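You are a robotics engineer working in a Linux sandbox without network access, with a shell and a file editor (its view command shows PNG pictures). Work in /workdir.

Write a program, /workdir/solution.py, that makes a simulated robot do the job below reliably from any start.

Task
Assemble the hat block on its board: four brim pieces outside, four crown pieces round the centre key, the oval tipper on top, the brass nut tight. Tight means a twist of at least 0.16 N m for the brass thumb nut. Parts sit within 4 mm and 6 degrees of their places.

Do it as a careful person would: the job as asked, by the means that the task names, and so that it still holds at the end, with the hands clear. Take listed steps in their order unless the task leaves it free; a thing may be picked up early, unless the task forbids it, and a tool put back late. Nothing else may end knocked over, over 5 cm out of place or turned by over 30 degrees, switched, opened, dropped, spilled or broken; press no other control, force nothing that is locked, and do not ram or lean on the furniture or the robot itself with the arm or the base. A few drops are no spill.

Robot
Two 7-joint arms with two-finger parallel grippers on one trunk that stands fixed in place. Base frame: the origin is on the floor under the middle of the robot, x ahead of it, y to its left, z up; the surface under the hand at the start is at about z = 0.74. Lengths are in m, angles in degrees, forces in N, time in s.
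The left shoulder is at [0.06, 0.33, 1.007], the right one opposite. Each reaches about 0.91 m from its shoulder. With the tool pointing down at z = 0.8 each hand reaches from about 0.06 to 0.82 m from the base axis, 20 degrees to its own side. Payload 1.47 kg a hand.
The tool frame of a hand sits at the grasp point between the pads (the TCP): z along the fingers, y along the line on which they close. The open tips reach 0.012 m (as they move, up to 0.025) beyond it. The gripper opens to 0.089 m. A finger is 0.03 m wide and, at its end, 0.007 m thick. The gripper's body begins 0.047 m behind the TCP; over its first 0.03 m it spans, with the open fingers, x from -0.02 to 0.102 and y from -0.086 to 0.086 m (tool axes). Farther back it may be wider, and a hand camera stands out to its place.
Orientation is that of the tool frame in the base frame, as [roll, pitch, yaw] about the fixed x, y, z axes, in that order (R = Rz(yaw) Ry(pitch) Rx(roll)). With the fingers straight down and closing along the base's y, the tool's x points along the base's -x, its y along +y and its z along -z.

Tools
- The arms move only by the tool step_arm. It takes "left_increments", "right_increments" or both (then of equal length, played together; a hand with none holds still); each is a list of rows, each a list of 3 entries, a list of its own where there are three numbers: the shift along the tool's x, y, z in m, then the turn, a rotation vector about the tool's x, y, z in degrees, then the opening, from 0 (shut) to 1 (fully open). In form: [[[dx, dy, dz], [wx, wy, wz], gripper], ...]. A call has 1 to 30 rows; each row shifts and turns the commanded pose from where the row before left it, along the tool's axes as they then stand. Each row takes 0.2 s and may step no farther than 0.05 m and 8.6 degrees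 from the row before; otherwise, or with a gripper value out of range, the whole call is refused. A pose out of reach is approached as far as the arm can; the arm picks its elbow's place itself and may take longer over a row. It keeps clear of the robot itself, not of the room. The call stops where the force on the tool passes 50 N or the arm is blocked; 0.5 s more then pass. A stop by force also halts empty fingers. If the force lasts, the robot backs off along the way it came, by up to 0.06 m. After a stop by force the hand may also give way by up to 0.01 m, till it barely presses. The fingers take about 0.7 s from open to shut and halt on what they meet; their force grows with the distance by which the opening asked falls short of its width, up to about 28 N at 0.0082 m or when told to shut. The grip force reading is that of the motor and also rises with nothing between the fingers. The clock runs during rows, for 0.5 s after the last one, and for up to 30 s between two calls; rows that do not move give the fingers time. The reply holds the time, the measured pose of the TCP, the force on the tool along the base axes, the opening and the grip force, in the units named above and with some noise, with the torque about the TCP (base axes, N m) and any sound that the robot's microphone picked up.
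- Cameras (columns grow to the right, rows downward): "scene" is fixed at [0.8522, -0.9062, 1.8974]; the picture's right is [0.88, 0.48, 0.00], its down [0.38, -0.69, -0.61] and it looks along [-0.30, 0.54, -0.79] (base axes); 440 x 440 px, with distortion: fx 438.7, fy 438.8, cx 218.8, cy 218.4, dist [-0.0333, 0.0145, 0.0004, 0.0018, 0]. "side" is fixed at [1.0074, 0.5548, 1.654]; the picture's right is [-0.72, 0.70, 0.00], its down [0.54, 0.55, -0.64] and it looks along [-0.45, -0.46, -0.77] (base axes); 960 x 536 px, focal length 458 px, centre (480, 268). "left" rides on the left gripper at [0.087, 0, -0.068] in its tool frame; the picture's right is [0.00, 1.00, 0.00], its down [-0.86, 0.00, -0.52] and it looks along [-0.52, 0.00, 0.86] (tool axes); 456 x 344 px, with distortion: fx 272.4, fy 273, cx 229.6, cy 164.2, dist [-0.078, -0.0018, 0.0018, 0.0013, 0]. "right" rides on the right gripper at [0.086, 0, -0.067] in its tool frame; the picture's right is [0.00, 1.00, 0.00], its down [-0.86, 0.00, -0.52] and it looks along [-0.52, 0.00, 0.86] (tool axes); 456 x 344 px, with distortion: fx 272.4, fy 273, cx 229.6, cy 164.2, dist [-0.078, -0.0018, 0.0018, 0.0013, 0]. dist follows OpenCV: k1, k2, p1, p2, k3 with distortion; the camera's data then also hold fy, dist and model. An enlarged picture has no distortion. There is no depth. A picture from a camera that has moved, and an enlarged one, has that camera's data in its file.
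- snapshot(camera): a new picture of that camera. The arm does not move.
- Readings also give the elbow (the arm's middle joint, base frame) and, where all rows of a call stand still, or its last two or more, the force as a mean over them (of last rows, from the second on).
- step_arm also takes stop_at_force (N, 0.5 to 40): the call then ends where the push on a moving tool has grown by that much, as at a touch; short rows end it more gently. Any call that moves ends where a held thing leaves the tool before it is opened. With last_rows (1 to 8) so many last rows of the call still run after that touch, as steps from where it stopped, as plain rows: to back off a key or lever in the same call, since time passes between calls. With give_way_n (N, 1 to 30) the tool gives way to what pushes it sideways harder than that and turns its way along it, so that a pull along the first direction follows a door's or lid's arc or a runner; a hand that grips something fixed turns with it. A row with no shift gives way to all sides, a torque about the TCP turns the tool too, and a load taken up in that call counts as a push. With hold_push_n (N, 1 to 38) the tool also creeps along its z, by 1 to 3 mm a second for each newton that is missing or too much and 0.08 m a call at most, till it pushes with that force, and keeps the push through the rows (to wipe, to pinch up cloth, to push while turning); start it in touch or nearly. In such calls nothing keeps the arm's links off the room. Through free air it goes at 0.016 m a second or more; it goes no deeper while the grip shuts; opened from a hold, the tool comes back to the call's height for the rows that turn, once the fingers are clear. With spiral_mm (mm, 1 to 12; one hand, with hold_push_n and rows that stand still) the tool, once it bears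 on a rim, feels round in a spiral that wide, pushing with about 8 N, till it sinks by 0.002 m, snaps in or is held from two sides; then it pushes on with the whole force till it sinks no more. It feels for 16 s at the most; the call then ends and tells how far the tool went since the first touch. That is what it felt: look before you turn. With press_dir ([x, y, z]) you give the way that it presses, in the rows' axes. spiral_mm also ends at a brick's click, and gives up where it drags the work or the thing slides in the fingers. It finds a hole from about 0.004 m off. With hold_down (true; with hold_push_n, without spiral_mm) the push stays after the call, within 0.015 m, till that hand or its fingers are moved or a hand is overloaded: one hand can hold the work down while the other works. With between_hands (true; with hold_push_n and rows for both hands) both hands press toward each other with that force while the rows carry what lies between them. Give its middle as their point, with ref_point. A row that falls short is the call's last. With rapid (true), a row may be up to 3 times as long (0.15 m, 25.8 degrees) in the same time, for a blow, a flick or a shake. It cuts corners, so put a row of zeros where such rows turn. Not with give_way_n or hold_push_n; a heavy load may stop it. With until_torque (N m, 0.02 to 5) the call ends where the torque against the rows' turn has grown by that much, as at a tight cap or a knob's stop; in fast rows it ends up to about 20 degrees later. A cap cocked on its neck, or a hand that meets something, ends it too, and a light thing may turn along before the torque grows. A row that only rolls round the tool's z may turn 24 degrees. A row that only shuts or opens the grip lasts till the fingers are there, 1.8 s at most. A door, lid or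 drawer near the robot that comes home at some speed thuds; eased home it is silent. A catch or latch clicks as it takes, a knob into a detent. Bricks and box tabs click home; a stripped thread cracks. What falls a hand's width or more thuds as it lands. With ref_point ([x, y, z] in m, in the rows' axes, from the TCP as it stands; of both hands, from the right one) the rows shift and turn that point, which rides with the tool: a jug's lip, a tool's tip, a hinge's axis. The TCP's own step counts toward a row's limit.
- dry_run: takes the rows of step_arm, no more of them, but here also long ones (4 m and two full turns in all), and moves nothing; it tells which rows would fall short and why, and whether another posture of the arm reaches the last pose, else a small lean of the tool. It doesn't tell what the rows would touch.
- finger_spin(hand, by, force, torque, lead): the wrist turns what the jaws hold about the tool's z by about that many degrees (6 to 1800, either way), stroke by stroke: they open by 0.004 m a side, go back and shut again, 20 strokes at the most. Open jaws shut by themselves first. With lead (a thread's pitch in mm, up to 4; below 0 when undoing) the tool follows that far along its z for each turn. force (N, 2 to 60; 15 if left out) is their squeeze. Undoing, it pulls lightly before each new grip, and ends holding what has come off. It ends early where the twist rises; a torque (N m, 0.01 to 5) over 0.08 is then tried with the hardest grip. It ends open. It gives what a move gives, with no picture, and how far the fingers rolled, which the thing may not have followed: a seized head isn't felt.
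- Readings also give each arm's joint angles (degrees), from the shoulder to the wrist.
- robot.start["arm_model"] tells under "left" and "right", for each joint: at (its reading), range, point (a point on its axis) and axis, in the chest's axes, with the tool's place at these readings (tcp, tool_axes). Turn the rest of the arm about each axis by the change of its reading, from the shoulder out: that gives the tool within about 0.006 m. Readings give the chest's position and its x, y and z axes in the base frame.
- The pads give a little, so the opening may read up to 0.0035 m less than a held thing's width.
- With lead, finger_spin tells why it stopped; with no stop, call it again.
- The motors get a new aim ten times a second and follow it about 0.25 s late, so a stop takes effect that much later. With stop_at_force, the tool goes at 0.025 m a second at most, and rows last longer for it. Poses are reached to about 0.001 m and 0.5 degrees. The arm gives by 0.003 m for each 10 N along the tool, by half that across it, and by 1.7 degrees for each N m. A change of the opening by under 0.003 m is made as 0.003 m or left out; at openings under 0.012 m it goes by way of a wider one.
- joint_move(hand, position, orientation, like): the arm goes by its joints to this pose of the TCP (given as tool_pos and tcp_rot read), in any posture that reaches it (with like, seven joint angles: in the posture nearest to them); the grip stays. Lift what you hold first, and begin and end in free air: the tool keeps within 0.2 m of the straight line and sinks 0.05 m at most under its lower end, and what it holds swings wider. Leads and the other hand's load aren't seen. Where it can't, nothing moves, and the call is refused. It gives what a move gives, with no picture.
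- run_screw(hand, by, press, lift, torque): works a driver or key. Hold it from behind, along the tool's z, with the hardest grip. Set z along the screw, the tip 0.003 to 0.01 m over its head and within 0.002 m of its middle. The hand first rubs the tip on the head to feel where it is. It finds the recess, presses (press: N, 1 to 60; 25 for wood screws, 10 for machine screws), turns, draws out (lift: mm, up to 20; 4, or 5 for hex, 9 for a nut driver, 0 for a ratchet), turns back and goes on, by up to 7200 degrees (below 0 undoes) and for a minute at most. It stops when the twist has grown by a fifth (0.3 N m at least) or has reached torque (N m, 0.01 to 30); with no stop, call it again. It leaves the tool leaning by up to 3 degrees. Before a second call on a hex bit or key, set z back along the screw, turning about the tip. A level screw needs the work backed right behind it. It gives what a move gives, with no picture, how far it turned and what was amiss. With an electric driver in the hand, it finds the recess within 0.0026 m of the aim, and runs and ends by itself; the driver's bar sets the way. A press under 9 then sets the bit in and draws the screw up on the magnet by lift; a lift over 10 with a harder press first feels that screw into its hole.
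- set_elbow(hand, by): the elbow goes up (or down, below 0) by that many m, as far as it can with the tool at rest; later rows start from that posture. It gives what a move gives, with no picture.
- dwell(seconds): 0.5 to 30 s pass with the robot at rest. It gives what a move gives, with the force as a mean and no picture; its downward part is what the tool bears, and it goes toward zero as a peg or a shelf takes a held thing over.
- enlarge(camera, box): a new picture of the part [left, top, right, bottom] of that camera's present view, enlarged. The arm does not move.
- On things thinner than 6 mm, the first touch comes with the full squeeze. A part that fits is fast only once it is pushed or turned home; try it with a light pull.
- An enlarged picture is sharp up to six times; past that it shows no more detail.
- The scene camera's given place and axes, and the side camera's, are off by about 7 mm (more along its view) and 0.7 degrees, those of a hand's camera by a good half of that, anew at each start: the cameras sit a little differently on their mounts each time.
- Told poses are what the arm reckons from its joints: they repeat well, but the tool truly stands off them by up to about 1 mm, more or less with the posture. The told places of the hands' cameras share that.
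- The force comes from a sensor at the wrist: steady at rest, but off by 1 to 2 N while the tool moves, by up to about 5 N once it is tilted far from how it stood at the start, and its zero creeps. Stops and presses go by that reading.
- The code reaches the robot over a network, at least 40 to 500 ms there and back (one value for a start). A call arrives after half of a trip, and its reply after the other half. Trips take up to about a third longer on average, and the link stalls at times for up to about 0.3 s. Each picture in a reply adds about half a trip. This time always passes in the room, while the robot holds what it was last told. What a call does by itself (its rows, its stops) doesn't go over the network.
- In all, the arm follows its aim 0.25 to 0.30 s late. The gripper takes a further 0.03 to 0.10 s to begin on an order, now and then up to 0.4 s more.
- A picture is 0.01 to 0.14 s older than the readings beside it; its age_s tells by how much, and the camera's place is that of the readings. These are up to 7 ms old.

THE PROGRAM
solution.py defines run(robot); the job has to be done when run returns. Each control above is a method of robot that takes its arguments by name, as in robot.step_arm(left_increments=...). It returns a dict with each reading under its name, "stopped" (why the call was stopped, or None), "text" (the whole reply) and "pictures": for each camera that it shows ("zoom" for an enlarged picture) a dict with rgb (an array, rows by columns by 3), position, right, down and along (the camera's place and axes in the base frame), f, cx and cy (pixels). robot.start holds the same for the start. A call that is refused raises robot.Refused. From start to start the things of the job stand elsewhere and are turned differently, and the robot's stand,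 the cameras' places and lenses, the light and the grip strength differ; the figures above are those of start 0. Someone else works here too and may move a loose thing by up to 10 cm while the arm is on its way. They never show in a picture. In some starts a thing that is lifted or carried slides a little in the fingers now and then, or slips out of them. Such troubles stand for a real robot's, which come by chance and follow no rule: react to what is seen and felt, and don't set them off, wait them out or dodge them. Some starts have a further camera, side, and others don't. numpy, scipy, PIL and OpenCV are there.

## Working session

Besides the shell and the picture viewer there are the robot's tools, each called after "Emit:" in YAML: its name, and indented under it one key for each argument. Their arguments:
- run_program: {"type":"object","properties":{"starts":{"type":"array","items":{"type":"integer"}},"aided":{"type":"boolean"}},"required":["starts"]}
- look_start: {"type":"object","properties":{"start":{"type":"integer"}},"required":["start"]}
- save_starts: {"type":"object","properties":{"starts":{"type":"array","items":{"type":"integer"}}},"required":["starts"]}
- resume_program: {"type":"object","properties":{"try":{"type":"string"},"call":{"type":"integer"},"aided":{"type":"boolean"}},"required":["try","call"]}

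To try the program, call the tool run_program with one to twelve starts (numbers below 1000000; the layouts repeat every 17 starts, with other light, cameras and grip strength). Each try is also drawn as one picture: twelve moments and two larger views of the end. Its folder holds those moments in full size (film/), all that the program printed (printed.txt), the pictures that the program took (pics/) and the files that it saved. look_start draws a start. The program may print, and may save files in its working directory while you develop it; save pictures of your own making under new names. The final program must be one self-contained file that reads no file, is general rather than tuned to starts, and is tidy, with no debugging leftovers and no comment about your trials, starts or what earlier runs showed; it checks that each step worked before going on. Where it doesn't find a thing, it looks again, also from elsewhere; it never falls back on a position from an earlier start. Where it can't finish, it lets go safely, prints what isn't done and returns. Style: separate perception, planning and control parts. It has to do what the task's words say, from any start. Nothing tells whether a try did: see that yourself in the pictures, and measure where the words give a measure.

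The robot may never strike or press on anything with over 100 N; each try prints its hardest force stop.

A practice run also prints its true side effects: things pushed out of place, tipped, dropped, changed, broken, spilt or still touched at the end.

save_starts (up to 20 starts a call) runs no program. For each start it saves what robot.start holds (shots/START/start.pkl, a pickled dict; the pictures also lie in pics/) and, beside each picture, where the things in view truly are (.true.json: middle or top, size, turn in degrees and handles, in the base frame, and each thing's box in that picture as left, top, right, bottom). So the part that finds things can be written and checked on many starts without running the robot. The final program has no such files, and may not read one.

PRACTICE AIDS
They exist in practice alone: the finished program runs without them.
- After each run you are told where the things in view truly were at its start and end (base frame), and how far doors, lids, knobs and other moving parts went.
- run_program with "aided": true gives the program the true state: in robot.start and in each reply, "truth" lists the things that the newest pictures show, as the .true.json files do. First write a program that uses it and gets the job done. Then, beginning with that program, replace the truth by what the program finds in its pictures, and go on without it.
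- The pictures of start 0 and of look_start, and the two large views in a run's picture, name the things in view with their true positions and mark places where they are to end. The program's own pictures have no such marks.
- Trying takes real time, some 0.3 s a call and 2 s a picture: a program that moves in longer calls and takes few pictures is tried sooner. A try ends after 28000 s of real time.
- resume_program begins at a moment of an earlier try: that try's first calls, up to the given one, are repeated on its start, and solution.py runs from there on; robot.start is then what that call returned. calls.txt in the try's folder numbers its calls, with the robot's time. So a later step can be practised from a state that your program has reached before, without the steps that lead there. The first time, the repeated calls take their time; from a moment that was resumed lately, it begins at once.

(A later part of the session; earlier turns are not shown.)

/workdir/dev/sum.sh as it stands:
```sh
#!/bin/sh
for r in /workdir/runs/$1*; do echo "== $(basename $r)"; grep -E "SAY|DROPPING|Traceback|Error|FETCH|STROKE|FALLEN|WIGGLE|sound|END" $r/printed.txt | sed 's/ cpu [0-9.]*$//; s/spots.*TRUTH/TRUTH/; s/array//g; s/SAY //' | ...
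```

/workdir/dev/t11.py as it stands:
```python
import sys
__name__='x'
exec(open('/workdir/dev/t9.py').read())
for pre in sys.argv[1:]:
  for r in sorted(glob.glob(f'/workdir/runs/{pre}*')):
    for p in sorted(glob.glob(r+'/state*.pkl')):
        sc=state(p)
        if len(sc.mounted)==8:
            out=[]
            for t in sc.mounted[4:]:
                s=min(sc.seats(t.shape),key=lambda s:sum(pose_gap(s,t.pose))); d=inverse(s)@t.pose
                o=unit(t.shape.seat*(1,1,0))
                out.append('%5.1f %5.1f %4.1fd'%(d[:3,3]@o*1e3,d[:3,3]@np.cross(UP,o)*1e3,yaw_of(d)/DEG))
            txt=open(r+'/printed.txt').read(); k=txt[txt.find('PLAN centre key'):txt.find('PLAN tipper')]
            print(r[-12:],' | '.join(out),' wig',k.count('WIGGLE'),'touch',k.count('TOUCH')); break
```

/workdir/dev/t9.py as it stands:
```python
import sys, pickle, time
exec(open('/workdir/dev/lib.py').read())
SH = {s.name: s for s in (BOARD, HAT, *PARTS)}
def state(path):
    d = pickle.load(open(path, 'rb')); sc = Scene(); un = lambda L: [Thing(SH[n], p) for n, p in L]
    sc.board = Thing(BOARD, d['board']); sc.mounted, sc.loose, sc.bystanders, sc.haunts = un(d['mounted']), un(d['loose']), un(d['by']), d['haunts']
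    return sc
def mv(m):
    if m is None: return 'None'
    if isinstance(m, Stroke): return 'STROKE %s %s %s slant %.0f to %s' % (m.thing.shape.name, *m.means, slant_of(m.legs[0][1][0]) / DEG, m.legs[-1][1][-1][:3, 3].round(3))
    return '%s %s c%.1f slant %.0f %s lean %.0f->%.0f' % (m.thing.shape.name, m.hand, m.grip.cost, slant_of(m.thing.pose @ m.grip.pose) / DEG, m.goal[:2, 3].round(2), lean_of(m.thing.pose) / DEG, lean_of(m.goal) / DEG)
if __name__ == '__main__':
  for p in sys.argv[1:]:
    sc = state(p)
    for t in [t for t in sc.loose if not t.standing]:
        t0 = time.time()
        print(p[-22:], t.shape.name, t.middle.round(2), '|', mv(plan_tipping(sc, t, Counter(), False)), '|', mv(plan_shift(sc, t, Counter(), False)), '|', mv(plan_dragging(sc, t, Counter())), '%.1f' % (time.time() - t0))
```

Emit:
run_program:
  starts: [122,123,124,125,126,127]
  aided: true

```text
start 122: the program ran to its end; ended at 1026 s after 490 calls; force stops 0; side effects: none; picture: runs/049_start122/film.png
truly, at the start (base frame, m): block board middle [0.37, 0.022, 0.817], turned -92.0 degrees; long brim piece middle [0.276, 0.349, 0.751], turned -87.0 degrees; long brim piece middle [0.424, 0.375, 0.751], turned -96.0 degrees; short brim piece middle [0.543, 0.486, 0.751], turned 7.0 degrees; short brim piece middle [0.759, 0.389, 0.751], turned 172.0 degrees; short crown piece middle [0.395, -0.199, 0.79], turned -84.0 degrees; short crown piece middle [0.51, -0.313, 0.79], turned -49.0 degrees; long crown piece middle [0.545, -0.215, 0.79], turned 179.0 degrees; long crown piece middle [0.525, -0.466, 0.79], turned -85.0 degrees; centre key block middle [0.705, -0.319, 0.798], turned 41.0 degrees; oval tipper middle [0.361, -0.33, 0.75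], turned -167.0 degrees; brass thumb nut middle [0.265, -0.441, 0.75], turned 39.0 degrees; blocked hat middle [0.76, 0.05, 0.792], turned -90.0 degrees
truly, at the end (base frame, m): block board middle [0.37, 0.022, 0.817], turned -92.0 degrees; long brim piece middle [0.463, 0.021, 0.771], turned -91.0 degrees; long brim piece middle [0.277, 0.023, 0.771], turned 89.0 degrees; short brim piece middle [0.367, -0.097, 0.771], turned -91.0 degrees; short brim piece middle [0.373, 0.141, 0.771], turned 89.0 degrees; short crown piece middle [0.369, -0.042, 0.81], turned -91.0 degrees; short crown piece middle [0.372, 0.086, 0.81], turned 88.0 degrees; long crown piece middle [0.425, 0.021, 0.81], turned -92.0 degrees; long crown piece middle [0.316, 0.023, 0.81], turned 89.0 degrees; centre key block middle [0.37, 0.023, 0.818], turned 88.0 degrees; oval tipper middle [0.37, 0.023, 0.87], turned -93.0 degrees; brass thumb nut middle [0.37, 0.022, 0.891], turned 91.0 degrees

start 123: the program ran to its end; ended at 1192 s after 509 calls; force stops 0; side effects: none; picture: runs/049_start123/film.png
truly, at the start (base frame, m): block board middle [0.428, 0.036, 0.817], turned -178.0 degrees; long brim piece middle [0.362, 0.347, 0.751], turned -92.0 degrees; long brim piece middle [0.477, 0.35, 0.751], turned -92.0 degrees; short brim piece middle [0.684, 0.287, 0.751], turned -52.0 degrees; short brim piece middle [0.63, 0.465, 0.751], turned -159.0 degrees; short crown piece middle [0.466, -0.23, 0.79], turned -77.0 degrees; short crown piece middle [0.499, -0.442, 0.79], turned 78.0 degrees; long crown piece middle [0.626, -0.224, 0.79], turned 142.0 degrees; long crown piece middle [0.575, -0.353, 0.79], turned -178.0 degrees; centre key block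 middle [0.4, -0.42, 0.798], turned 129.0 degrees; oval tipper middle [0.356, -0.194, 0.75], turned -123.0 degrees; brass thumb nut middle [0.311, -0.346, 0.75], turned 100.0 degrees
truly, at the end (base frame, m): block board middle [0.428, 0.036, 0.817], turned -178.0 degrees; long brim piece middle [0.431, -0.057, 0.771], turned -178.0 degrees; long brim piece middle [0.426, 0.129, 0.771], turned 2.0 degrees; short brim piece middle [0.309, 0.032, 0.771], turned -178.0 degrees; short brim piece middle [0.547, 0.04, 0.771], turned 2.0 degrees; short crown piece middle [0.492, 0.039, 0.81], turned 2.0 degrees; short crown piece middle [0.364, 0.034, 0.81], turned -178.0 degrees; long crown piece middle [0.426, 0.091, 0.81], turned 2.0 degrees; long crown piece middle [0.43, -0.019, 0.81], turned -178.0 degrees; centre key block middle [0.428, 0.036, 0.818], turned -178.0 degrees; oval tipper middle [0.429, 0.037, 0.87], turned -178.0 degrees; brass thumb nut middle [0.428, 0.036, 0.891], turned 144.0 degrees

start 124: the program ran to its end; ended at 1700 s after 692 calls; force stops 0; side effects: none; picture: runs/049_start124/film.png
truly, at the start (base frame, m): block board middle [0.476, 0.145, 0.817], turned -3.0 degrees; long brim piece middle [0.358, 0.454, 0.751], turned -88.0 degrees; long brim piece middle [0.492, 0.469, 0.751], turned -102.0 degrees; short brim piece middle [0.695, 0.345, 0.751], turned 90.0 degrees; short brim piece middle [0.804, 0.545, 0.751], turned 5.0 degrees; short crown piece middle [0.44, -0.073, 0.79], turned -109.0 degrees; short crown piece middle [0.466, -0.169, 0.79], turned -29.0 degrees; long crown piece middle [0.619, -0.177, 0.79], turned -28.0 degrees; long crown piece middle [0.614, -0.333, 0.79], turned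 151.0 degrees; centre key block middle [0.388, -0.342, 0.798], turned 158.0 degrees; oval tipper middle [0.316, -0.101, 0.75], turned -95.0 degrees; brass thumb nut middle [0.403, -0.263, 0.75], turned -170.0 degrees; blocked hat middle [0.81, 0.15, 0.792], turned -90.0 degrees
truly, at the end (base frame, m): block board middle [0.476, 0.145, 0.817], turned -3.0 degrees; long brim piece middle [0.481, 0.238, 0.771], turned -3.0 degrees; long brim piece middle [0.472, 0.052, 0.771], turned 178.0 degrees; short brim piece middle [0.595, 0.139, 0.771], turned -3.0 degrees; short brim piece middle [0.356, 0.151, 0.771], turned 177.0 degrees; short crown piece middle [0.413, 0.153, 0.81], turned 176.0 degrees; short crown piece middle [0.537, 0.149, 0.81], turned -5.0 degrees; long crown piece middle [0.619, -0.177, 0.79], turned -28.0 degrees; long crown piece middle [0.472, 0.092, 0.81], turned 177.0 degrees; centre key block middle [0.388, -0.342, 0.798], turned 158.0 degrees; oval tipper middle [0.316, -0.101, 0.75], turned -95.0 degrees; brass thumb nut middle [0.403, -0.263, 0.75], turned -170.0 degrees

start 125: the program ran to its end; ended at 1462 s after 774 calls; force stops 0; side effects: none; picture: runs/049_start125/film.png
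truly, at the start (base frame, m): block board middle [0.5, -0.02, 0.817], turned -90.0 degrees; long brim piece middle [0.372, 0.318, 0.751], turned 94.0 degrees; long brim piece middle [0.527, 0.302, 0.751], turned -94.0 degrees; short brim piece middle [0.684, 0.236, 0.751], turned 33.0 degrees; short brim piece middle [0.869, 0.302, 0.751], turned 143.0 degrees; short crown piece middle [0.39, -0.553, 0.79], turned -137.0 degrees; short crown piece middle [0.474, -0.26, 0.79], turned -47.0 degrees; long crown piece middle [0.666, -0.293, 0.79], turned 147.0 degrees; long crown piece middle [0.665, -0.501, 0.79], turned 27.0 degrees; centre key block middle [0.515, -0.479, 0.798], turned -97.0 degrees; oval tipper middle [0.355, -0.287, 0.75], turned -100.0 degrees; brass thumb nut middle [0.386, -0.43, 0.75], turned 27.0 degrees
truly, at the end (base frame, m): block board middle [0.5, -0.02, 0.817], turned -90.0 degrees; long brim piece middle [0.407, -0.018, 0.771], turned 89.0 degrees; long brim piece middle [0.593, -0.022, 0.771], turned -91.0 degrees; short brim piece middle [0.504, 0.099, 0.771], turned 88.0 degrees; short brim piece middle [0.496, -0.139, 0.771], turned -92.0 degrees; short crown piece middle [0.497, -0.084, 0.81], turned -92.0 degrees; short crown piece middle [0.501, 0.044, 0.81], turned 88.0 degrees; long crown piece middle [0.554, -0.023, 0.81], turned -92.0 degrees; long crown piece middle [0.445, -0.017, 0.81], turned 88.0 degrees; centre key block middle [0.5, -0.02, 0.818], turned 88.0 degrees; oval tipper middle [0.5, -0.019, 0.87], turned -92.0 degrees; brass thumb nut middle [0.5, -0.02, 0.891], turned 67.0 degrees

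start 126: the program ran to its end; ended at 1583 s after 864 calls; force stops 2, the hardest at 50 N; side effects: none; picture: runs/049_start126/film.png
truly, at the start (base frame, m): block board middle [0.436, 0.053, 0.817], turned -93.0 degrees; long brim piece middle [0.347, 0.428, 0.751], turned -93.0 degrees; long brim piece middle [0.494, 0.446, 0.751], turned -97.0 degrees; short brim piece middle [0.701, 0.269, 0.751], turned -100.0 degrees; short brim piece middle [0.674, 0.504, 0.751], turned 31.0 degrees; short crown piece middle [0.448, -0.194, 0.79], turned -67.0 degrees; short crown piece middle [0.425, -0.299, 0.79], turned 105.0 degrees; long crown piece middle [0.617, -0.185, 0.79], turned -15.0 degrees; long crown piece middle [0.687, -0.368, 0.79], turned 49.0 degrees; centre key block middle [0.484, -0.429, 0.798], turned -7.0 degrees; oval tipper middle [0.345, -0.262, 0.75], turned -92.0 degrees; brass thumb nut middle [0.386, -0.391, 0.75], turned 81.0 degrees; blocked hat middle [0.81, 0.05, 0.792], turned -90.0 degrees
truly, at the end (base frame, m): block board middle [0.436, 0.054, 0.817], turned -93.0 degrees; long brim piece middle [0.342, 0.057, 0.771], turned 87.0 degrees; long brim piece middle [0.529, 0.049, 0.771], turned -93.0 degrees; short brim piece middle [0.429, -0.065, 0.771], turned -93.0 degrees; short brim piece middle [0.442, 0.173, 0.771], turned 87.0 degrees; short crown piece middle [0.439, 0.118, 0.81], turned 86.0 degrees; short crown piece middle [0.432, -0.011, 0.81], turned -93.0 degrees; long crown piece middle [0.382, 0.057, 0.81], turned 87.0 degrees; long crown piece middle [0.491, 0.051, 0.81], turned -93.0 degrees; centre key block middle [0.436, 0.053, 0.818], turned 86.0 degrees; oval tipper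 middle [0.437, 0.054, 0.87], turned -94.0 degrees; brass thumb nut middle [0.436, 0.054, 0.891], turned 61.0 degrees

start 127: the program ran to its end; ended at 1246 s after 595 calls; force stops 0; side effects: none; picture: runs/049_start127/film.png
truly, at the start (base frame, m): block board middle [0.596, 0.098, 0.817], turned -99.0 degrees; long brim piece middle [0.413, 0.444, 0.751], turned 91.0 degrees; long brim piece middle [0.558, 0.457, 0.751], turned -72.0 degrees; short brim piece middle [0.822, 0.369, 0.751], turned 67.0 degrees; short brim piece middle [0.742, 0.55, 0.751], turned -138.0 degrees; short crown piece middle [0.519, -0.149, 0.79], turned -86.0 degrees; short crown piece middle [0.518, -0.291, 0.79], turned 54.0 degrees; long crown piece middle [0.774, -0.133, 0.79], turned 175.0 degrees; long crown piece middle [0.702, -0.272, 0.79], turned -161.0 degrees; centre key block middle [0.704, -0.408, 0.798], turned 123.0 degrees; oval tipper middle [0.378, -0.202, 0.75], turned 113.0 degrees; brass thumb nut middle [0.521, -0.39, 0.75], turned -144.0 degrees
truly, at the end (base frame, m): block board middle [0.596, 0.098, 0.817], turned -99.0 degrees; long brim piece middle [0.688, 0.082, 0.771], turned -99.0 degrees; long brim piece middle [0.505, 0.111, 0.771], turned 81.0 degrees; short brim piece middle [0.615, 0.215, 0.771], turned 81.0 degrees; short brim piece middle [0.578, -0.02, 0.771], turned -99.0 degrees; short crown piece middle [0.586, 0.034, 0.81], turned -99.0 degrees; short crown piece middle [0.606, 0.161, 0.81], turned 82.0 degrees; long crown piece middle [0.65, 0.09, 0.81], turned -98.0 degrees; long crown piece middle [0.542, 0.106, 0.81], turned 81.0 degrees; centre key block middle [0.597, 0.098, 0.818],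 turned -99.0 degrees; oval tipper middle [0.597, 0.098, 0.87], turned -99.0 degrees; brass thumb nut middle [0.596, 0.098, 0.891], turned -102.0 degrees
```

```bash
cd /workdir && dev/sum.sh 049 && export OMP_NUM_THREADS=1 OPENBLAS_NUM_THREADS=1 && python3 dev/t11.py 049
```

```text
== 049_start122
[490 1026] END TRUE board [0.37, 0.022] -92.0 lbp(-2.2 0.5 -0.8|1 t0) lbp(-2.2 0.5 -0.8|1 t0) sbp(0.5 1.2 -0.8|1 t0) sbp(0.5 1.2 -0.8|1 t0) scp(0.2 1.2 -0.3|1 t0) scp(0.3
== 049_start123
[61 137] Looking again, because the long brim piece is not where it was.
[412 860]   WIGGLE True [ 0.  -0.1 -2.5]
[509 1192] END TRUE board [0.428, 0.036] -178.0 lbp(0.2 0.6 -0.8|0 t0) lbp(1.2 0.5 -0.8|0 t0) sbp(0.5 -0.2 -0.8|0 t0) sbp(0.5 -0.2 -0.8|0 t0) scp(0.3 0.8 -0.3|0 t0) scp(0
== 049_start124
[274 523]   WIGGLE True [0.  0.3 0. ]
[317 613]   WIGGLE False [0.5 0.8 3.9]
[318 613] The long crown piece did not go in; trying again.
[332 650]   WIGGLE False [0.8 0.8 3.5]
[333 650] The long crown piece did not go in; trying again.
[348 679]   WIGGLE True [ 0.   0.5 -3.4]
[349 679] The long crown piece did not go in; trying again.
[359 703]   WIGGLE True [ 0.8  0.9 -3. ]
[371 715] The short crown piece does not sit well.
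[371 715] The short crown piece does not sit well.
[371 715] PLAN long crown piece left at [0.472 0.091] c5.3 p15 r13 g(1,4) o58 FETCH[0.37 0.39] lean 0->0
[382 769] Looking again, because the hand touched something on its way.
[405 799] Looking again, because no way was found to take the short crown piece.
[420 852] FALLEN short crown piece 0.89 (([0.414, 0.152, 0.811]), ([ 0.01, -0.  ,  1.  ]), '21') TRUTH [([0.413, 0.153, 0.81], 0), ([0.537, 0.149, 0.81], 0)]
[420 852] FALLEN short crown piece 0.90 (([0.538, 0.147, 0.811]), ([ 0., -0.,  1.]), '21') TRUTH [([0.413, 0.153, 0.81], 0), ([0.537, 0.149, 0.81], 0)]
[427 866] Looking again, because no way was found to take the short crown piece.
[442 918] FALLEN short crown piece 0.89 (([0.414, 0.152, 0.811]), ([ 0.01, -0.  ,  1.  ]), '21') TRUTH [([0.413, 0.153, 0.81], 0), ([0.537, 0.149, 0.81], 0)]
[442 918] FALLEN short crown piece 0.90 (([0.538, 0.147, 0.811]), ([ 0., -0.,  1.]), '21') TRUTH [([0.413, 0.153, 0.81], 0), ([0.537, 0.149, 0.81], 0)]
[449 935] Looking again, because no way was found to take the short crown piece.
[464 988] FALLEN short crown piece 0.89 (([0.414, 0.152, 0.811]), ([ 0., -0.,  1.]), '20') TRUTH [([0.413, 0.153, 0.81], 0), ([0.537, 0.149, 0.81], 0)]
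[464 988] FALLEN short crown piece 0.89 (([0.538, 0.147, 0.811]), ([0.01, 0.  , 1.  ]), '21') TRUTH [([0.413, 0.153, 0.81], 0), ([0.537, 0.149, 0.81], 0)]
[471 1003] Looking again, because no way was found to take the short crown piece.
[486 1055] FALLEN short crown piece 0.88 (([0.414, 0.152, 0.811]), ([0.01, 0.  , 1.  ]), '21') TRUTH [([0.413, 0.153, 0.81], 0), ([0.537, 0.149, 0.81], 0)]
[486 1055] FALLEN short crown piece 0.88 (([0.537, 0.147, 0.811]), ([ 0., -0.,  1.]), '21') TRUTH [([0.413, 0.153, 0.81], 0), ([0.537, 0.149, 0.81], 0)]
[493 1070] Looking again, because no way was found to take the short crown piece.
[508 1123] FALLEN short crown piece 0.88 (([0.414, 0.152, 0.811]), ([0.01, 0.  , 1.  ]), '20') TRUTH [([0.413, 0.153, 0.81], 0), ([0.537, 0.149, 0.81], 0)]
[508 1123] FALLEN short crown piece 0.87 (([0.538, 0.147, 0.811]), ([ 0.01, -0.  ,  1.  ]), '21') TRUTH [([0.413, 0.153, 0.81], 0), ([0.537, 0.149, 0.81], 0)]
[515 1136] Looking again, because no way was found to take the short crown piece.
[530 1189] FALLEN short crown piece 0.88 (([0.414, 0.152, 0.811]), ([ 0., -0.,  1.]), '21') TRUTH [([0.413, 0.153, 0.81], 0), ([0.537, 0.149, 0.81], 0)]
[530 1189] FALLEN short crown piece 0.87 (([0.538, 0.147, 0.811]), ([ 0.01, -0.  ,  1.  ]), '21') TRUTH [([0.413, 0.153, 0.81], 0), ([0.537, 0.149, 0.81], 0)]
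[537 1202] Looking again, because no way was found to take the short crown piece.
[552 1255] FALLEN short crown piece 0.89 (([0.414, 0.152, 0.81 ]), ([0., 0., 1.]), '20') TRUTH [([0.413, 0.153, 0.81], 0), ([0.537, 0.149, 0.81], 0)]
[552 1255] FALLEN short crown piece 0.89 (([0.538, 0.147, 0.811]), ([ 0.01, -0.  ,  1.  ]), '21') TRUTH [([0.413, 0.153, 0.81], 0), ([0.537, 0.149, 0.81], 0)]
[559 1268] Looking again, because no way was found to take the short crown piece.
[574 1321] FALLEN short crown piece 0.87 (([0.413, 0.152, 0.811]), ([ 0.01, -0.  ,  1.  ]), '20') TRUTH [([0.413, 0.153, 0.81], 0), ([0.537, 0.149, 0.81], 0)]
[574 1321] FALLEN short crown piece 0.86 (([0.538, 0.147, 0.811]), ([ 0.01, -0.  ,  1.  ]), '21') TRUTH [([0.413, 0.153, 0.81], 0), ([0.537, 0.149, 0.81], 0)]
[581 1336] Looking again, because no way was found to take the short crown piece.
[596 1389] FALLEN short crown piece 0.90 (([0.414, 0.152, 0.811]), ([ 0.01, -0.  ,  1.  ]), '20') TRUTH [([0.413, 0.153, 0.81], 0), ([0.537, 0.149, 0.81], 0)]
[596 1389] FALLEN short crown piece 0.89 (([0.538, 0.147, 0.811]), ([ 0., -0.,  1.]), '21') TRUTH [([0.413, 0.153, 0.81], 0), ([0.537, 0.149, 0.81], 0)]
[603 1403] Looking again, because no way was found to take the short crown piece.
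[618 1456] FALLEN short crown piece 0.89 (([0.414, 0.152, 0.811]), ([ 0., -0.,  1.]), '20') TRUTH [([0.413, 0.153, 0.81], 0), ([0.537, 0.149, 0.81], 0)]
[618 1456] FALLEN short crown piece 0.89 (([0.538, 0.147, 0.811]), ([0., 0., 1.]), '21') TRUTH [([0.413, 0.153, 0.81], 0), ([0.537, 0.149, 0.81], 0)]
[625 1470] Looking again, because no way was found to take the short crown piece.
[640 1523] FALLEN short crown piece 0.89 (([0.538, 0.147, 0.811]), ([ 0., -0.,  1.]), '21') TRUTH [([0.413, 0.153, 0.81], 0), ([0.537, 0.149, 0.81], 0)]
[640 1523] FALLEN short crown piece 0.88 (([0.414, 0.152, 0.811]), ([0., 0., 1.]), '21') TRUTH [([0.413, 0.153, 0.81], 0), ([0.537, 0.149, 0.81], 0)]
[647 1535] Looking again, because no way was found to take the short crown piece.
[662 1588] FALLEN short crown piece 0.89 (([0.538, 0.147, 0.811]), ([ 0.01, -0.  ,  1.  ]), '21') TRUTH [([0.413, 0.153, 0.81], 0), ([0.537, 0.149, 0.81], 0)]
[662 1588] FALLEN short crown piece 0.88 (([0.414, 0.152, 0.811]), ([0.01, 0.  , 1.  ]), '21') TRUTH [([0.413, 0.153, 0.81], 0), ([0.537, 0.149, 0.81], 0)]
[669 1600] Looking again, because no way was found to take the short crown piece.
[684 1652] FALLEN short crown piece 0.89 (([0.538, 0.147, 0.811]), ([ 0., -0.,  1.]), '21') TRUTH [([0.413, 0.153, 0.81], 0), ([0.537, 0.149, 0.81], 0)]
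[684 1652] FALLEN short crown piece 0.88 (([0.414, 0.152, 0.811]), ([ 0., -0.,  1.]), '20') TRUTH [([0.413, 0.153, 0.81], 0), ([0.537, 0.149, 0.81], 0)]
[691 1665] Looking again, because no way was found to take the short crown piece.
[691 1665] Giving up, because the work does not get any further.
[692 1700] Not done: a short crown piece is not on the board.
[692 1700] Not done: a short crown piece is not on the board.
[692 1700] Not done: a long crown piece is not on the board.
[692 1700] Not done: a centre key is not on the board.
[692 1700] Not done: a tipper is not on the board.
[692 1700] Not done: a thumb nut is not on the board.
[692 1700] Not done: the nut is not tight.
[692 1700] END TRUE board [0.476, 0.145] -3.0 lbp(0.1 0.7 -0.8|0 t0) lbp(-0.9 0.6 -0.8|1 t0) sbp(0.6 0.2 -0.8|0 t0) sbp(1.6 0.3 -0.8|0 t0) scp(-0.4 -4.7 -0.3|-1 t0) scp(-
== 049_start125
[105 176]   sound ['heard: thud']
[105 176] Looking again, because the part left the fingers.
[203 314] PLAN short brim piece left at [0.87  0.302] c4.5 p38 r-0 g(3,-27) o73 FETCH[0.4  0.21] lean 0->0
[278 448] Looking again, because the short crown piece is not where it was.
[441 708]   WIGGLE True [5.9 5.2 2.2]
[485 771]   WIGGLE True [0.  0.3 0.1]
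[490 792]   WIGGLE False [-1.   1.5  5.2]
[491 792] The centre key did not go in; trying again.
[506 829]   WIGGLE False [-0.8  2.5  5.1]
[507 829] The centre key did not go in; trying again.
[521 867]   WIGGLE True [-1.4  1.3  5.5]
[526 888]   WIGGLE False [-2.7  3.1  4.1]
[527 888] The centre key did not go in; trying again.
[541 910]   WIGGLE True [ 0.6  0.  -1.4]
[546 931]   WIGGLE False [3.2 3.3 4.4]
[547 931] The centre key did not go in; trying again.
[560 956]   WIGGLE True [-0.2  0.5  0.9]
[565 978]   WIGGLE False [-1.2  1.9  6.1]
[566 978] The centre key did not go in; trying again.
[575 996]   WIGGLE True [-0.1 -0.1  0. ]
[580 1017]   WIGGLE False [1.  3.5 5.3]
[581 1017] The centre key did not go in; trying again.
[583 1019] Looking again, because the centre key would not go into its seat.
[646 1111] The centre key did not go in; trying again.
[656 1127]   WIGGLE True [ 0.4  0.5 -1.5]
[661 1149]   WIGGLE False [-1.5  0.4  6.9]
[662 1149] The centre key did not go in; trying again.
[672 1174]   WIGGLE True [ 0.4  0.7 -1.5]
[774 1462] END TRUE board [0.5, -0.02] -90.0 lbp(2.0 0.5 -0.8|-1 t0) lbp(2.0 0.5 -0.8|-1 t0) sbp(0.5 -4.0 -0.8|-2 t0) sbp(0.5 -4.0 -0.8|-2 t0) scp(0.3 -3.0 -0.3|-2 t0) sc
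== 049_start126
[302 515] The long crown piece touched something on its way down; lifting it again.
[321 560]   WIGGLE False [0.  0.8 3.3]
[322 560] The long crown piece did not go in; trying again.
[334 590]   WIGGLE False [-0.8 -2.9  6.3]
[335 590] The long crown piece did not go in; trying again.
[345 618]   WIGGLE False [0.1 0.9 3.3]
[346 618] The long crown piece did not go in; trying again.
[358 639]   WIGGLE False [-0.6  0.5 -2.4]
[359 639] The long crown piece did not go in; trying again.
[373 672]   WIGGLE False [0.1 1.2 4.1]
[374 672] The long crown piece did not go in; trying again.
[384 689]   WIGGLE False [-0.1  0.3 -3.3]
[385 689] The long crown piece did not go in; trying again.
[387 691] Looking again, because the long crown piece would not go into its seat.
[421 742] The short crown piece does not sit well.
[421 742] The short crown piece does not sit well.
[514 884]   sound ['heard: thud']
[515 885] Looking again, because the part left the fingers.
[530 902] FALLEN long crown piece 0.86 (([ 0.498, -0.249,  0.788]), ([-0.  ,  0.01,  1.  ]), '-2') TRUTH [([0.497, -0.248, 0.79], 0), ([0.687, -0.368, 0.79], 0)]
[587 997]   sound ['heard: thud']
[587 997] Looking again, because the part left the fingers.
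[602 1013] FALLEN long crown piece 0.75 (([ 0.754, -0.286,  0.764]), ([0.  , 1.  , 0.01]), '-3') TRUTH [([0.382, 0.057, 0.81], 0), ([0.752, -0.284, 0.767], 90)]
[609 1024] PLAN STROKE long crown piece right tipping at [ 0.754 -0.286  0.764] slant 5 to [ 0.628 -0.285  0.783]
[636 1068] FALLEN long crown piece 0.86 (([ 0.688, -0.285,  0.788]), ([-0.,  0.,  1.]), '-2') TRUTH [([0.382, 0.057, 0.81], 0), ([0.686, -0.283, 0.79], 0)]
[659 1109] Looking again, because the long crown piece has to be gripped anew.
[800 1343]   WIGGLE True [-1.3 -0.4  1.6]
[864 1583] END TRUE board [0.436, 0.054] -93.0 lbp(-1.9 1.6 -0.8|0 t0) lbp(0.1 0.7 -0.8|0 t0) sbp(0.7 -0.8 -0.8|0 t0) sbp(0.6 0.2 -0.8|0 t0) scp(0.3 0.4 -0.3|-1 t0) scp(1
== 049_start127
[61 120] Looking again, because the long brim piece is not where it was.
[77 143] FALLEN long brim piece 0.77 (([0.44 , 0.488, 0.753]), ([-0.  ,  0.01,  1.  ]), '1') TRUTH [([0.439, 0.489, 0.751], 0), ([0.558, 0.457, 0.751], 0)]
[357 647] PLAN long crown piece right at [ 0.775 -0.134] c0.8 p8 r-0 g(14,3) o75 FETCH[ 0.52 -0.18] lean 0->0
[458 845]   WIGGLE True [-0.3 -1.2  0.9]
[463 858]   WIGGLE True [-0.5 -1.2 -2.2]
[466 860] The centre key did not go in; trying again.
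[519 969]   WIGGLE True [ 0.8  0.5 -1.8]
[522 971] The tipper did not go in; trying again.
[532 997]   WIGGLE True [-0.9 -0.9  0.9]
[595 1246] END TRUE board [0.596, 0.098] -99.0 lbp(1.4 0.9 -0.8|0 t0) lbp(-1.4 -0.6 -0.8|0 t0) sbp(0.0 -0.5 -0.8|0 t0) sbp(0.8 0.7 -0.8|0 t0) scp(1.0 0.1 -0.3|0 t0) scp(0
049_start122   0.3   0.6  0.0d |   0.6   0.7  0.2d |   0.2   0.1 -0.5d |   0.3  -0.2  0.2d  wig 0 touch 1
049_start123   0.5  -0.3 -0.2d |   0.6  -0.2  0.0d |   0.6   0.2 -0.1d |   0.5  -0.3 -0.1d  wig 1 touch 3
049_start125  -0.0   0.7 -0.2d |   0.6  -1.2 -0.0d |   0.9  -0.3 -0.2d |  -1.8  -2.2 -0.4d  wig 14 touch 31
049_start126   0.7  -0.9 -0.0d |   0.4   0.8 -0.6d |   0.2  -0.3 -0.1d |   0.1   0.4  0.3d  wig 0 touch 1
049_start127   0.4   0.2 -0.1d |   0.5   0.3  0.3d |   0.4   0.1 -0.4d |  -0.2   1.1  0.6d  wig 2 touch 3
```

```bash
cd /workdir && cat dev/debug.py; cat dev/show.sh
```

```text
# ---- dev wrapper ----
import pickle, time, traceback, os
from PIL import Image
_S = dict(n=0, t=0, truth=[], views=[])
_NAMES={'block board':BOARD,'long brim piece':LONG_BRIM,'short brim piece':SHORT_BRIM,'short crown piece':SHORT_CROWN,'long crown piece':LONG_CROWN,'centre key block':KEY,'oval tipper':TIPPER,'brass thumb nut':NUT}
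_print = print
def log(*a): _print('[%d %.0f]' % (_S['n'], _S['t']), *a, flush=True)
print = lambda *a: log('SAY', *a)
def _six(P): return '(%s|%s)' % (' '.join('%.1f' % v for v in P[:3, 3] * 1e3), ' '.join('%.1f' % v for v in turn_between(np.eye(4), P) / DEG))
def _diff(A, B): return '(%s|%s)' % (' '.join('%.1f' % v for v in (A - B)[:3, 3] * 1e3), ' '.join('%.1f' % v for v in turn_between(B, A) / DEG))
def _overlay(v, things, others, sc=2):
    im = cv2.resize(v.rgb, None, fx=sc, fy=sc, interpolation=cv2.INTER_CUBIC)
    for c in contours_of([v], things, others, 1 * MM):
        for u, s in zip(c.pixels, c.support()):
            cv2.circle(im, tuple(np.round(((u + .5) * sc - .5) * 8).astype(int)), 7, (0, 255, 255) if s > .4 else (255, 0, 0), -1, cv2.LINE_AA, 3)
    return im
def _save(tag, views, things, others):
    if len(views) > 2: return
    Image.fromarray(np.hstack([cv2.resize(_overlay(v, things, others), (912, 688)) for v in views])).save('o%03d_%s.jpg' % (_S['n'], tag), quality=85)
def _true_rel():
    T = [t for t in _S['truth'] if t['name'] in _NAMES]
    b = [t for t in T if t['name'] == 'block board']
    if not b: return ''
    b = b[0]; B = flat_pose(*b['centre'][:2], .74, b['yaw'] * DEG); out = []
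    for t in T:
        s = _NAMES[t['name']]; c = apply(inverse(B), np.array(t['centre']))
        if s is BOARD or np.hypot(*c[:2]) > .16: continue
        k = min((0, 1), key=lambda k: np.linalg.norm(c * [1 - 2 * k, 1 - 2 * k, 1] - s.seat - s.middle))
        d = (c * [1 - 2 * k, 1 - 2 * k, 1] - s.seat - s.middle) * 1e3
        out.append('%s(%.1f %.1f %.1f|%.0f t%s)' % (''.join(w[0] for w in s.name.split()), *d, (t['yaw'] - b['yaw'] + 90) % 180 - 90, t.get('tilt')))
    return 'TRUE board %s %s ' % (b['centre'][:2], b['yaw']) + ' '.join(out)
class _Robot:
    def __init__(s, r): s.r = r; s.start = r.start; s.Refused = r.Refused
    def __getattr__(s, name):
        f = getattr(s.r, name)
        def g(**k):
            _S['n'] += 1
            rep = f(**k)
            _S['t'] = rep.get('time', _S['t'])
            if name in ('step_arm', 'joint_move', 'finger_spin'):
                h = k.get('hand') or [x for x in HANDS if x + '_increments' in k][0]
                M = make_pose(rep[h + '_tool_pos'], Rotation.from_euler('xyz', rep[h + '_tcp_rot'], degrees=True).as_rotvec())
                C = _S.get('cmd' + h, M)
                if name == 'joint_move': C = make_pose(k['position'], Rotation.from_euler('xyz', k['orientation'], degrees=True).as_rotvec())
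                elif name == 'step_arm' and not rep['stopped']:
                    for r in k[h + '_increments']: C = C @ make_pose(r[0], np.array(r[1]) * DEG)
                else: C = M
                _S['cmd' + h] = C; _S['e'] = _diff(M, C)
            if rep.get('truth'): _S['truth'] = rep['truth']
            if rep.get('stopped'): log('  stopped', name, rep['stopped'][:150])
            if name == 'finger_spin' or 'spiral_mm' in k: log('  spin', [l for l in rep['text'].split('\n') if not l.startswith(('left', 'right', 'chest', 'time')) or l.startswith(h + '_f') or l.startswith(h + '_t') or l.startswith(h + '_w')], rep['stopped'])
            elif 'sound' in rep.get('text', '') or 'heard' in rep.get('text', ''): log('  sound', [l for l in rep['text'].split('\n') if 'sound' in l or 'heard' in l])
            return rep
        return g
def _wrap(owner, name, after):
    f = owner[name] if isinstance(owner, dict) else getattr(owner, name)
    def g(*a, **k):
        t0 = time.process_time(); r = f(*a, **k); _S['cpu'] = time.process_time() - t0; after(r, *a, **k); return r
    if isinstance(owner, dict): owner[name] = g
    else: setattr(owner, name, g)
Arm.force = property(lambda s: np.array(s.rig.readings[s.hand + '_wrist_force']))
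def _move(m):
    if isinstance(m, Stroke): return 'STROKE %s %s %s at %s slant %.0f to %s' % (m.thing.shape.name, *m.means, m.thing.middle.round(3), slant_of(m.legs[0][1][0]) / DEG, m.legs[-1][1][-1][:3, 3].round(3))
    y, t = split_turn(m.grip.pose); return '%s %s at %s c%.1f p%.0f r%.0f g(%.0f,%.0f) o%.0f %s' % (m.thing.shape.name, m.hand, m.thing.middle[:2].round(3), m.grip.cost, t[1] / DEG, t[0] / DEG, *(m.grip.pose[:2, 3] * 1e3), m.opening * 1e3, 'seat%s' % m.goal[:2, 3].round(2) if m.seating else 'FETCH%s lean %.0f->%.0f' % (m.goal[:2, 3].round(2), lean_of(m.thing.pose) / DEG, lean_of(m.goal) / DEG))
def _plan(r, job, shape): _S['grip'] = r.grip.pose if isinstance(r, Move) else None; log('PLAN', _move(r), 'cpu %.1f' % _S['cpu'])
_SH = {s.name: s for s in (BOARD, HAT, *PARTS)}
def _dump(job):
    sc = job.scene; pk = lambda L: [(t.shape.name, t.pose) for t in L]
    pickle.dump(dict(board=sc.board and sc.board.pose, mounted=pk(sc.mounted), loose=pk(sc.loose), by=pk(sc.bystanders), haunts=sc.haunts, cams={h: (a.camera.offset, a.camera.tint) for h, a in job.rig.arms.items()}), open('state%04d.pkl' % _S['n'], 'wb'))
def _restore(job):
    d = pickle.load(open(_RESUME, 'rb')); sc = job.scene; un = lambda L: [Thing(_SH[n], p) for n, p in L]
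    sc.board = Thing(BOARD, d['board']); sc.mounted, sc.loose, sc.bystanders, sc.haunts = un(d['mounted']), un(d['loose']), un(d['by']), d['haunts']
    for h, a in job.rig.arms.items(): a.camera.offset, a.camera.tint = d['cams'][h]
    _S['n'] = int(_RESUME[-8:-4]); job.rounds = 1
    if _STOCK:
        move = next(filter(None, possible_moves(sc, job.unmounted()[0], Counter())))
        sc.forget(move.thing); job.arm = job.rig.arms[_STOCK]; _S['grip'] = move.grip.pose; job.grip = move.grip
        try: job.take_stock()
        except Trouble as t: log('TROUBLE in stock', t)
_plan0 = Job.plan
def _plan1(job, *a): _dump(job); return _plan0(job, *a)
Job.plan = _plan1
if _RESUME: Job.get_bearings = _restore
_wrap(Job, 'plan', _plan)
_wrap(Arm, 'square_up', lambda r, arm, target: log('  square', _diff(arm.pose, target)))
_wrap(Arm, 'feel', lambda r, arm, target, *a, **k: log('  feel', 'TOUCH' if r else '', _diff(arm.pose, target), 'e', _S['e'], arm.force, arm.rig.readings[arm.hand + '_joint angles'] if r else ''))
_wrap(Arm, 'set_gap', lambda r, arm, gap: log('  gap %.1f -> %.1f' % (gap * 1e3, arm.gap * 1e3), 'e', _S['e'], arm.force))
def _look(r, arm, *a, **k):
    _S['last'] = r
    _S['views'].append((_S['n'], arm.hand, arm.pose, arm.gap, arm.load and arm.load.pose, arm.camera.offset, arm.camera.tint, [dict(rgb=v.rgb, told=v.told, focal=v.focal, centre=v.centre, lens=v.lens) for v in r], _S['truth'], [(t.shape.name, t.pose, t in _S['job'].scene.mounted) for t in _S['job'].scene.things], arm.load and arm.load.shape.name))
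_wrap(Arm, 'look', _look)
def _held(r, views, held, tool, others):
    log('  held %.2f' % r, _six(inverse(tool) @ held.pose @ _S['grip']), 'cpu %.1f' % _S['cpu']); _S['held'] = held
    _save('held', views, [held], [held, *others])
_wrap(globals(), 'measure_held', _held)
def _asm(r, sc, views, held=(), **k):
    B = sc.board.pose
    log('  asm', r, '%.2f' % (sc.assembly_sureness(views, held) or 0), (B[:3, 3] * 1e3).round(1), '%.2f' % (yaw_of(B) / DEG), ' '.join(_six(inverse(min(sc.seats(t.shape), key=lambda s: sum(pose_gap(s, t.pose)))) @ t.pose).replace(' 0.0|0.0 0.0', '|').replace('-0.0', '0.0') for t in sc.mounted[-3:]), 'cpu %.1f' % _S['cpu'])
    _save('asm', views, [*sc.assembly, *held], [*sc.things, *held])
_wrap(Scene, 'measure_assembly', _asm)
def _loose(r, sc, views, thing, *a, **k):
    if len(views) <= 2:
        log('  loose', r and '%.2f' % r, (thing.middle * 1e3).round(1), '%.1f' % (yaw_of(thing.pose) / DEG)); _save('loose', views, [thing], sc.things)
_wrap(Scene, 'measure_part', _loose)
_wrap(globals(), 'find_anyhow', lambda r, tr, shape, g: log('FALLEN', shape.name, '%.2f' % r[0], r[1] and (r[1].middle.round(3), r[1].pose[2, :3].round(2), '%.0f' % (r[1].raised * 1e3)), 'spots', np.round(tr.spots, 2).tolist(), len(g), 'TRUTH', [(t['centre'], t.get('tilt')) for t in _S['truth'] if _NAMES.get(t['name']) is shape], 'cpu %.1f' % _S['cpu']))
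_wrap(Scene, 'update', lambda r, sc, views, *a: log('UPDATE', r, len(views), 'missing', [s.name for s in sc.missing(*a)], 'cpu %.1f' % _S['cpu']))
_wrap(Job, 'inspect', lambda r, job, *a: log('INSP', ' '.join('%.2f' % (sureness(_S['last'], t, job.scene.things) or -1) for t in job.scene.mounted), _true_rel()))
_wrap(Scene, 'measure_nut', lambda r, sc, views: (log('  nut', r and '%.1f' % (r * 1e3), '%.2f' % (sureness(views, sc.on_board(NUT), sc.things) or -1), _true_rel().split('tn')[-1]), _save('nut', views, sc.assembly, sc.things)))
def _say(*a):
    log('SAY', *a)
    if not a[0].startswith('Not done'): log('  TRUTH', ' '.join('%s%s y%s t%s' % (''.join(w[0] for w in t['name'].split()), t['centre'], t.get('yaw'), t.get('tilt')) for t in _S['truth'] if t['name'] in _NAMES and t.get('tilt')))
print = _say
_wrap(Job, 'get_bearings', lambda r, job: log('CAL', *[_six(a.camera.offset) for a in job.rig.arms.values()]))
_wrap(Arm, 'wiggle', lambda r, arm: log('  WIGGLE', r, arm.force))
_init = Job.__init__
def _new(self, robot): _S['job'] = self; _init(self, robot)
Job.__init__ = _new
_run = run
def run(robot):
    try: _run(_Robot(robot))
    except Exception: _print(traceback.format_exc())
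    finally: pickle.dump(_S['views'], open('views.pkl', 'wb'))
    log('END', _true_rel())
    _print(' ' * 2600)
#!/bin/sh
# show.sh DIR FROM TO : the log between two calls
awk -F'[[ ]' -v a=${2:-0} -v b=${3:-99999} '($2>=a && $2<=b) || !/^\[/' runs/$1*/printed.txt | grep -v '^ *$' | grep -v 'force on the tool changed' | sed 's/ cpu [0-9.]*$//; s/ e ([^)]*)//; s/-0\.0\b/0/g; s/\b0\.0\b/0/g' | cut -c1-${W:-200}
```

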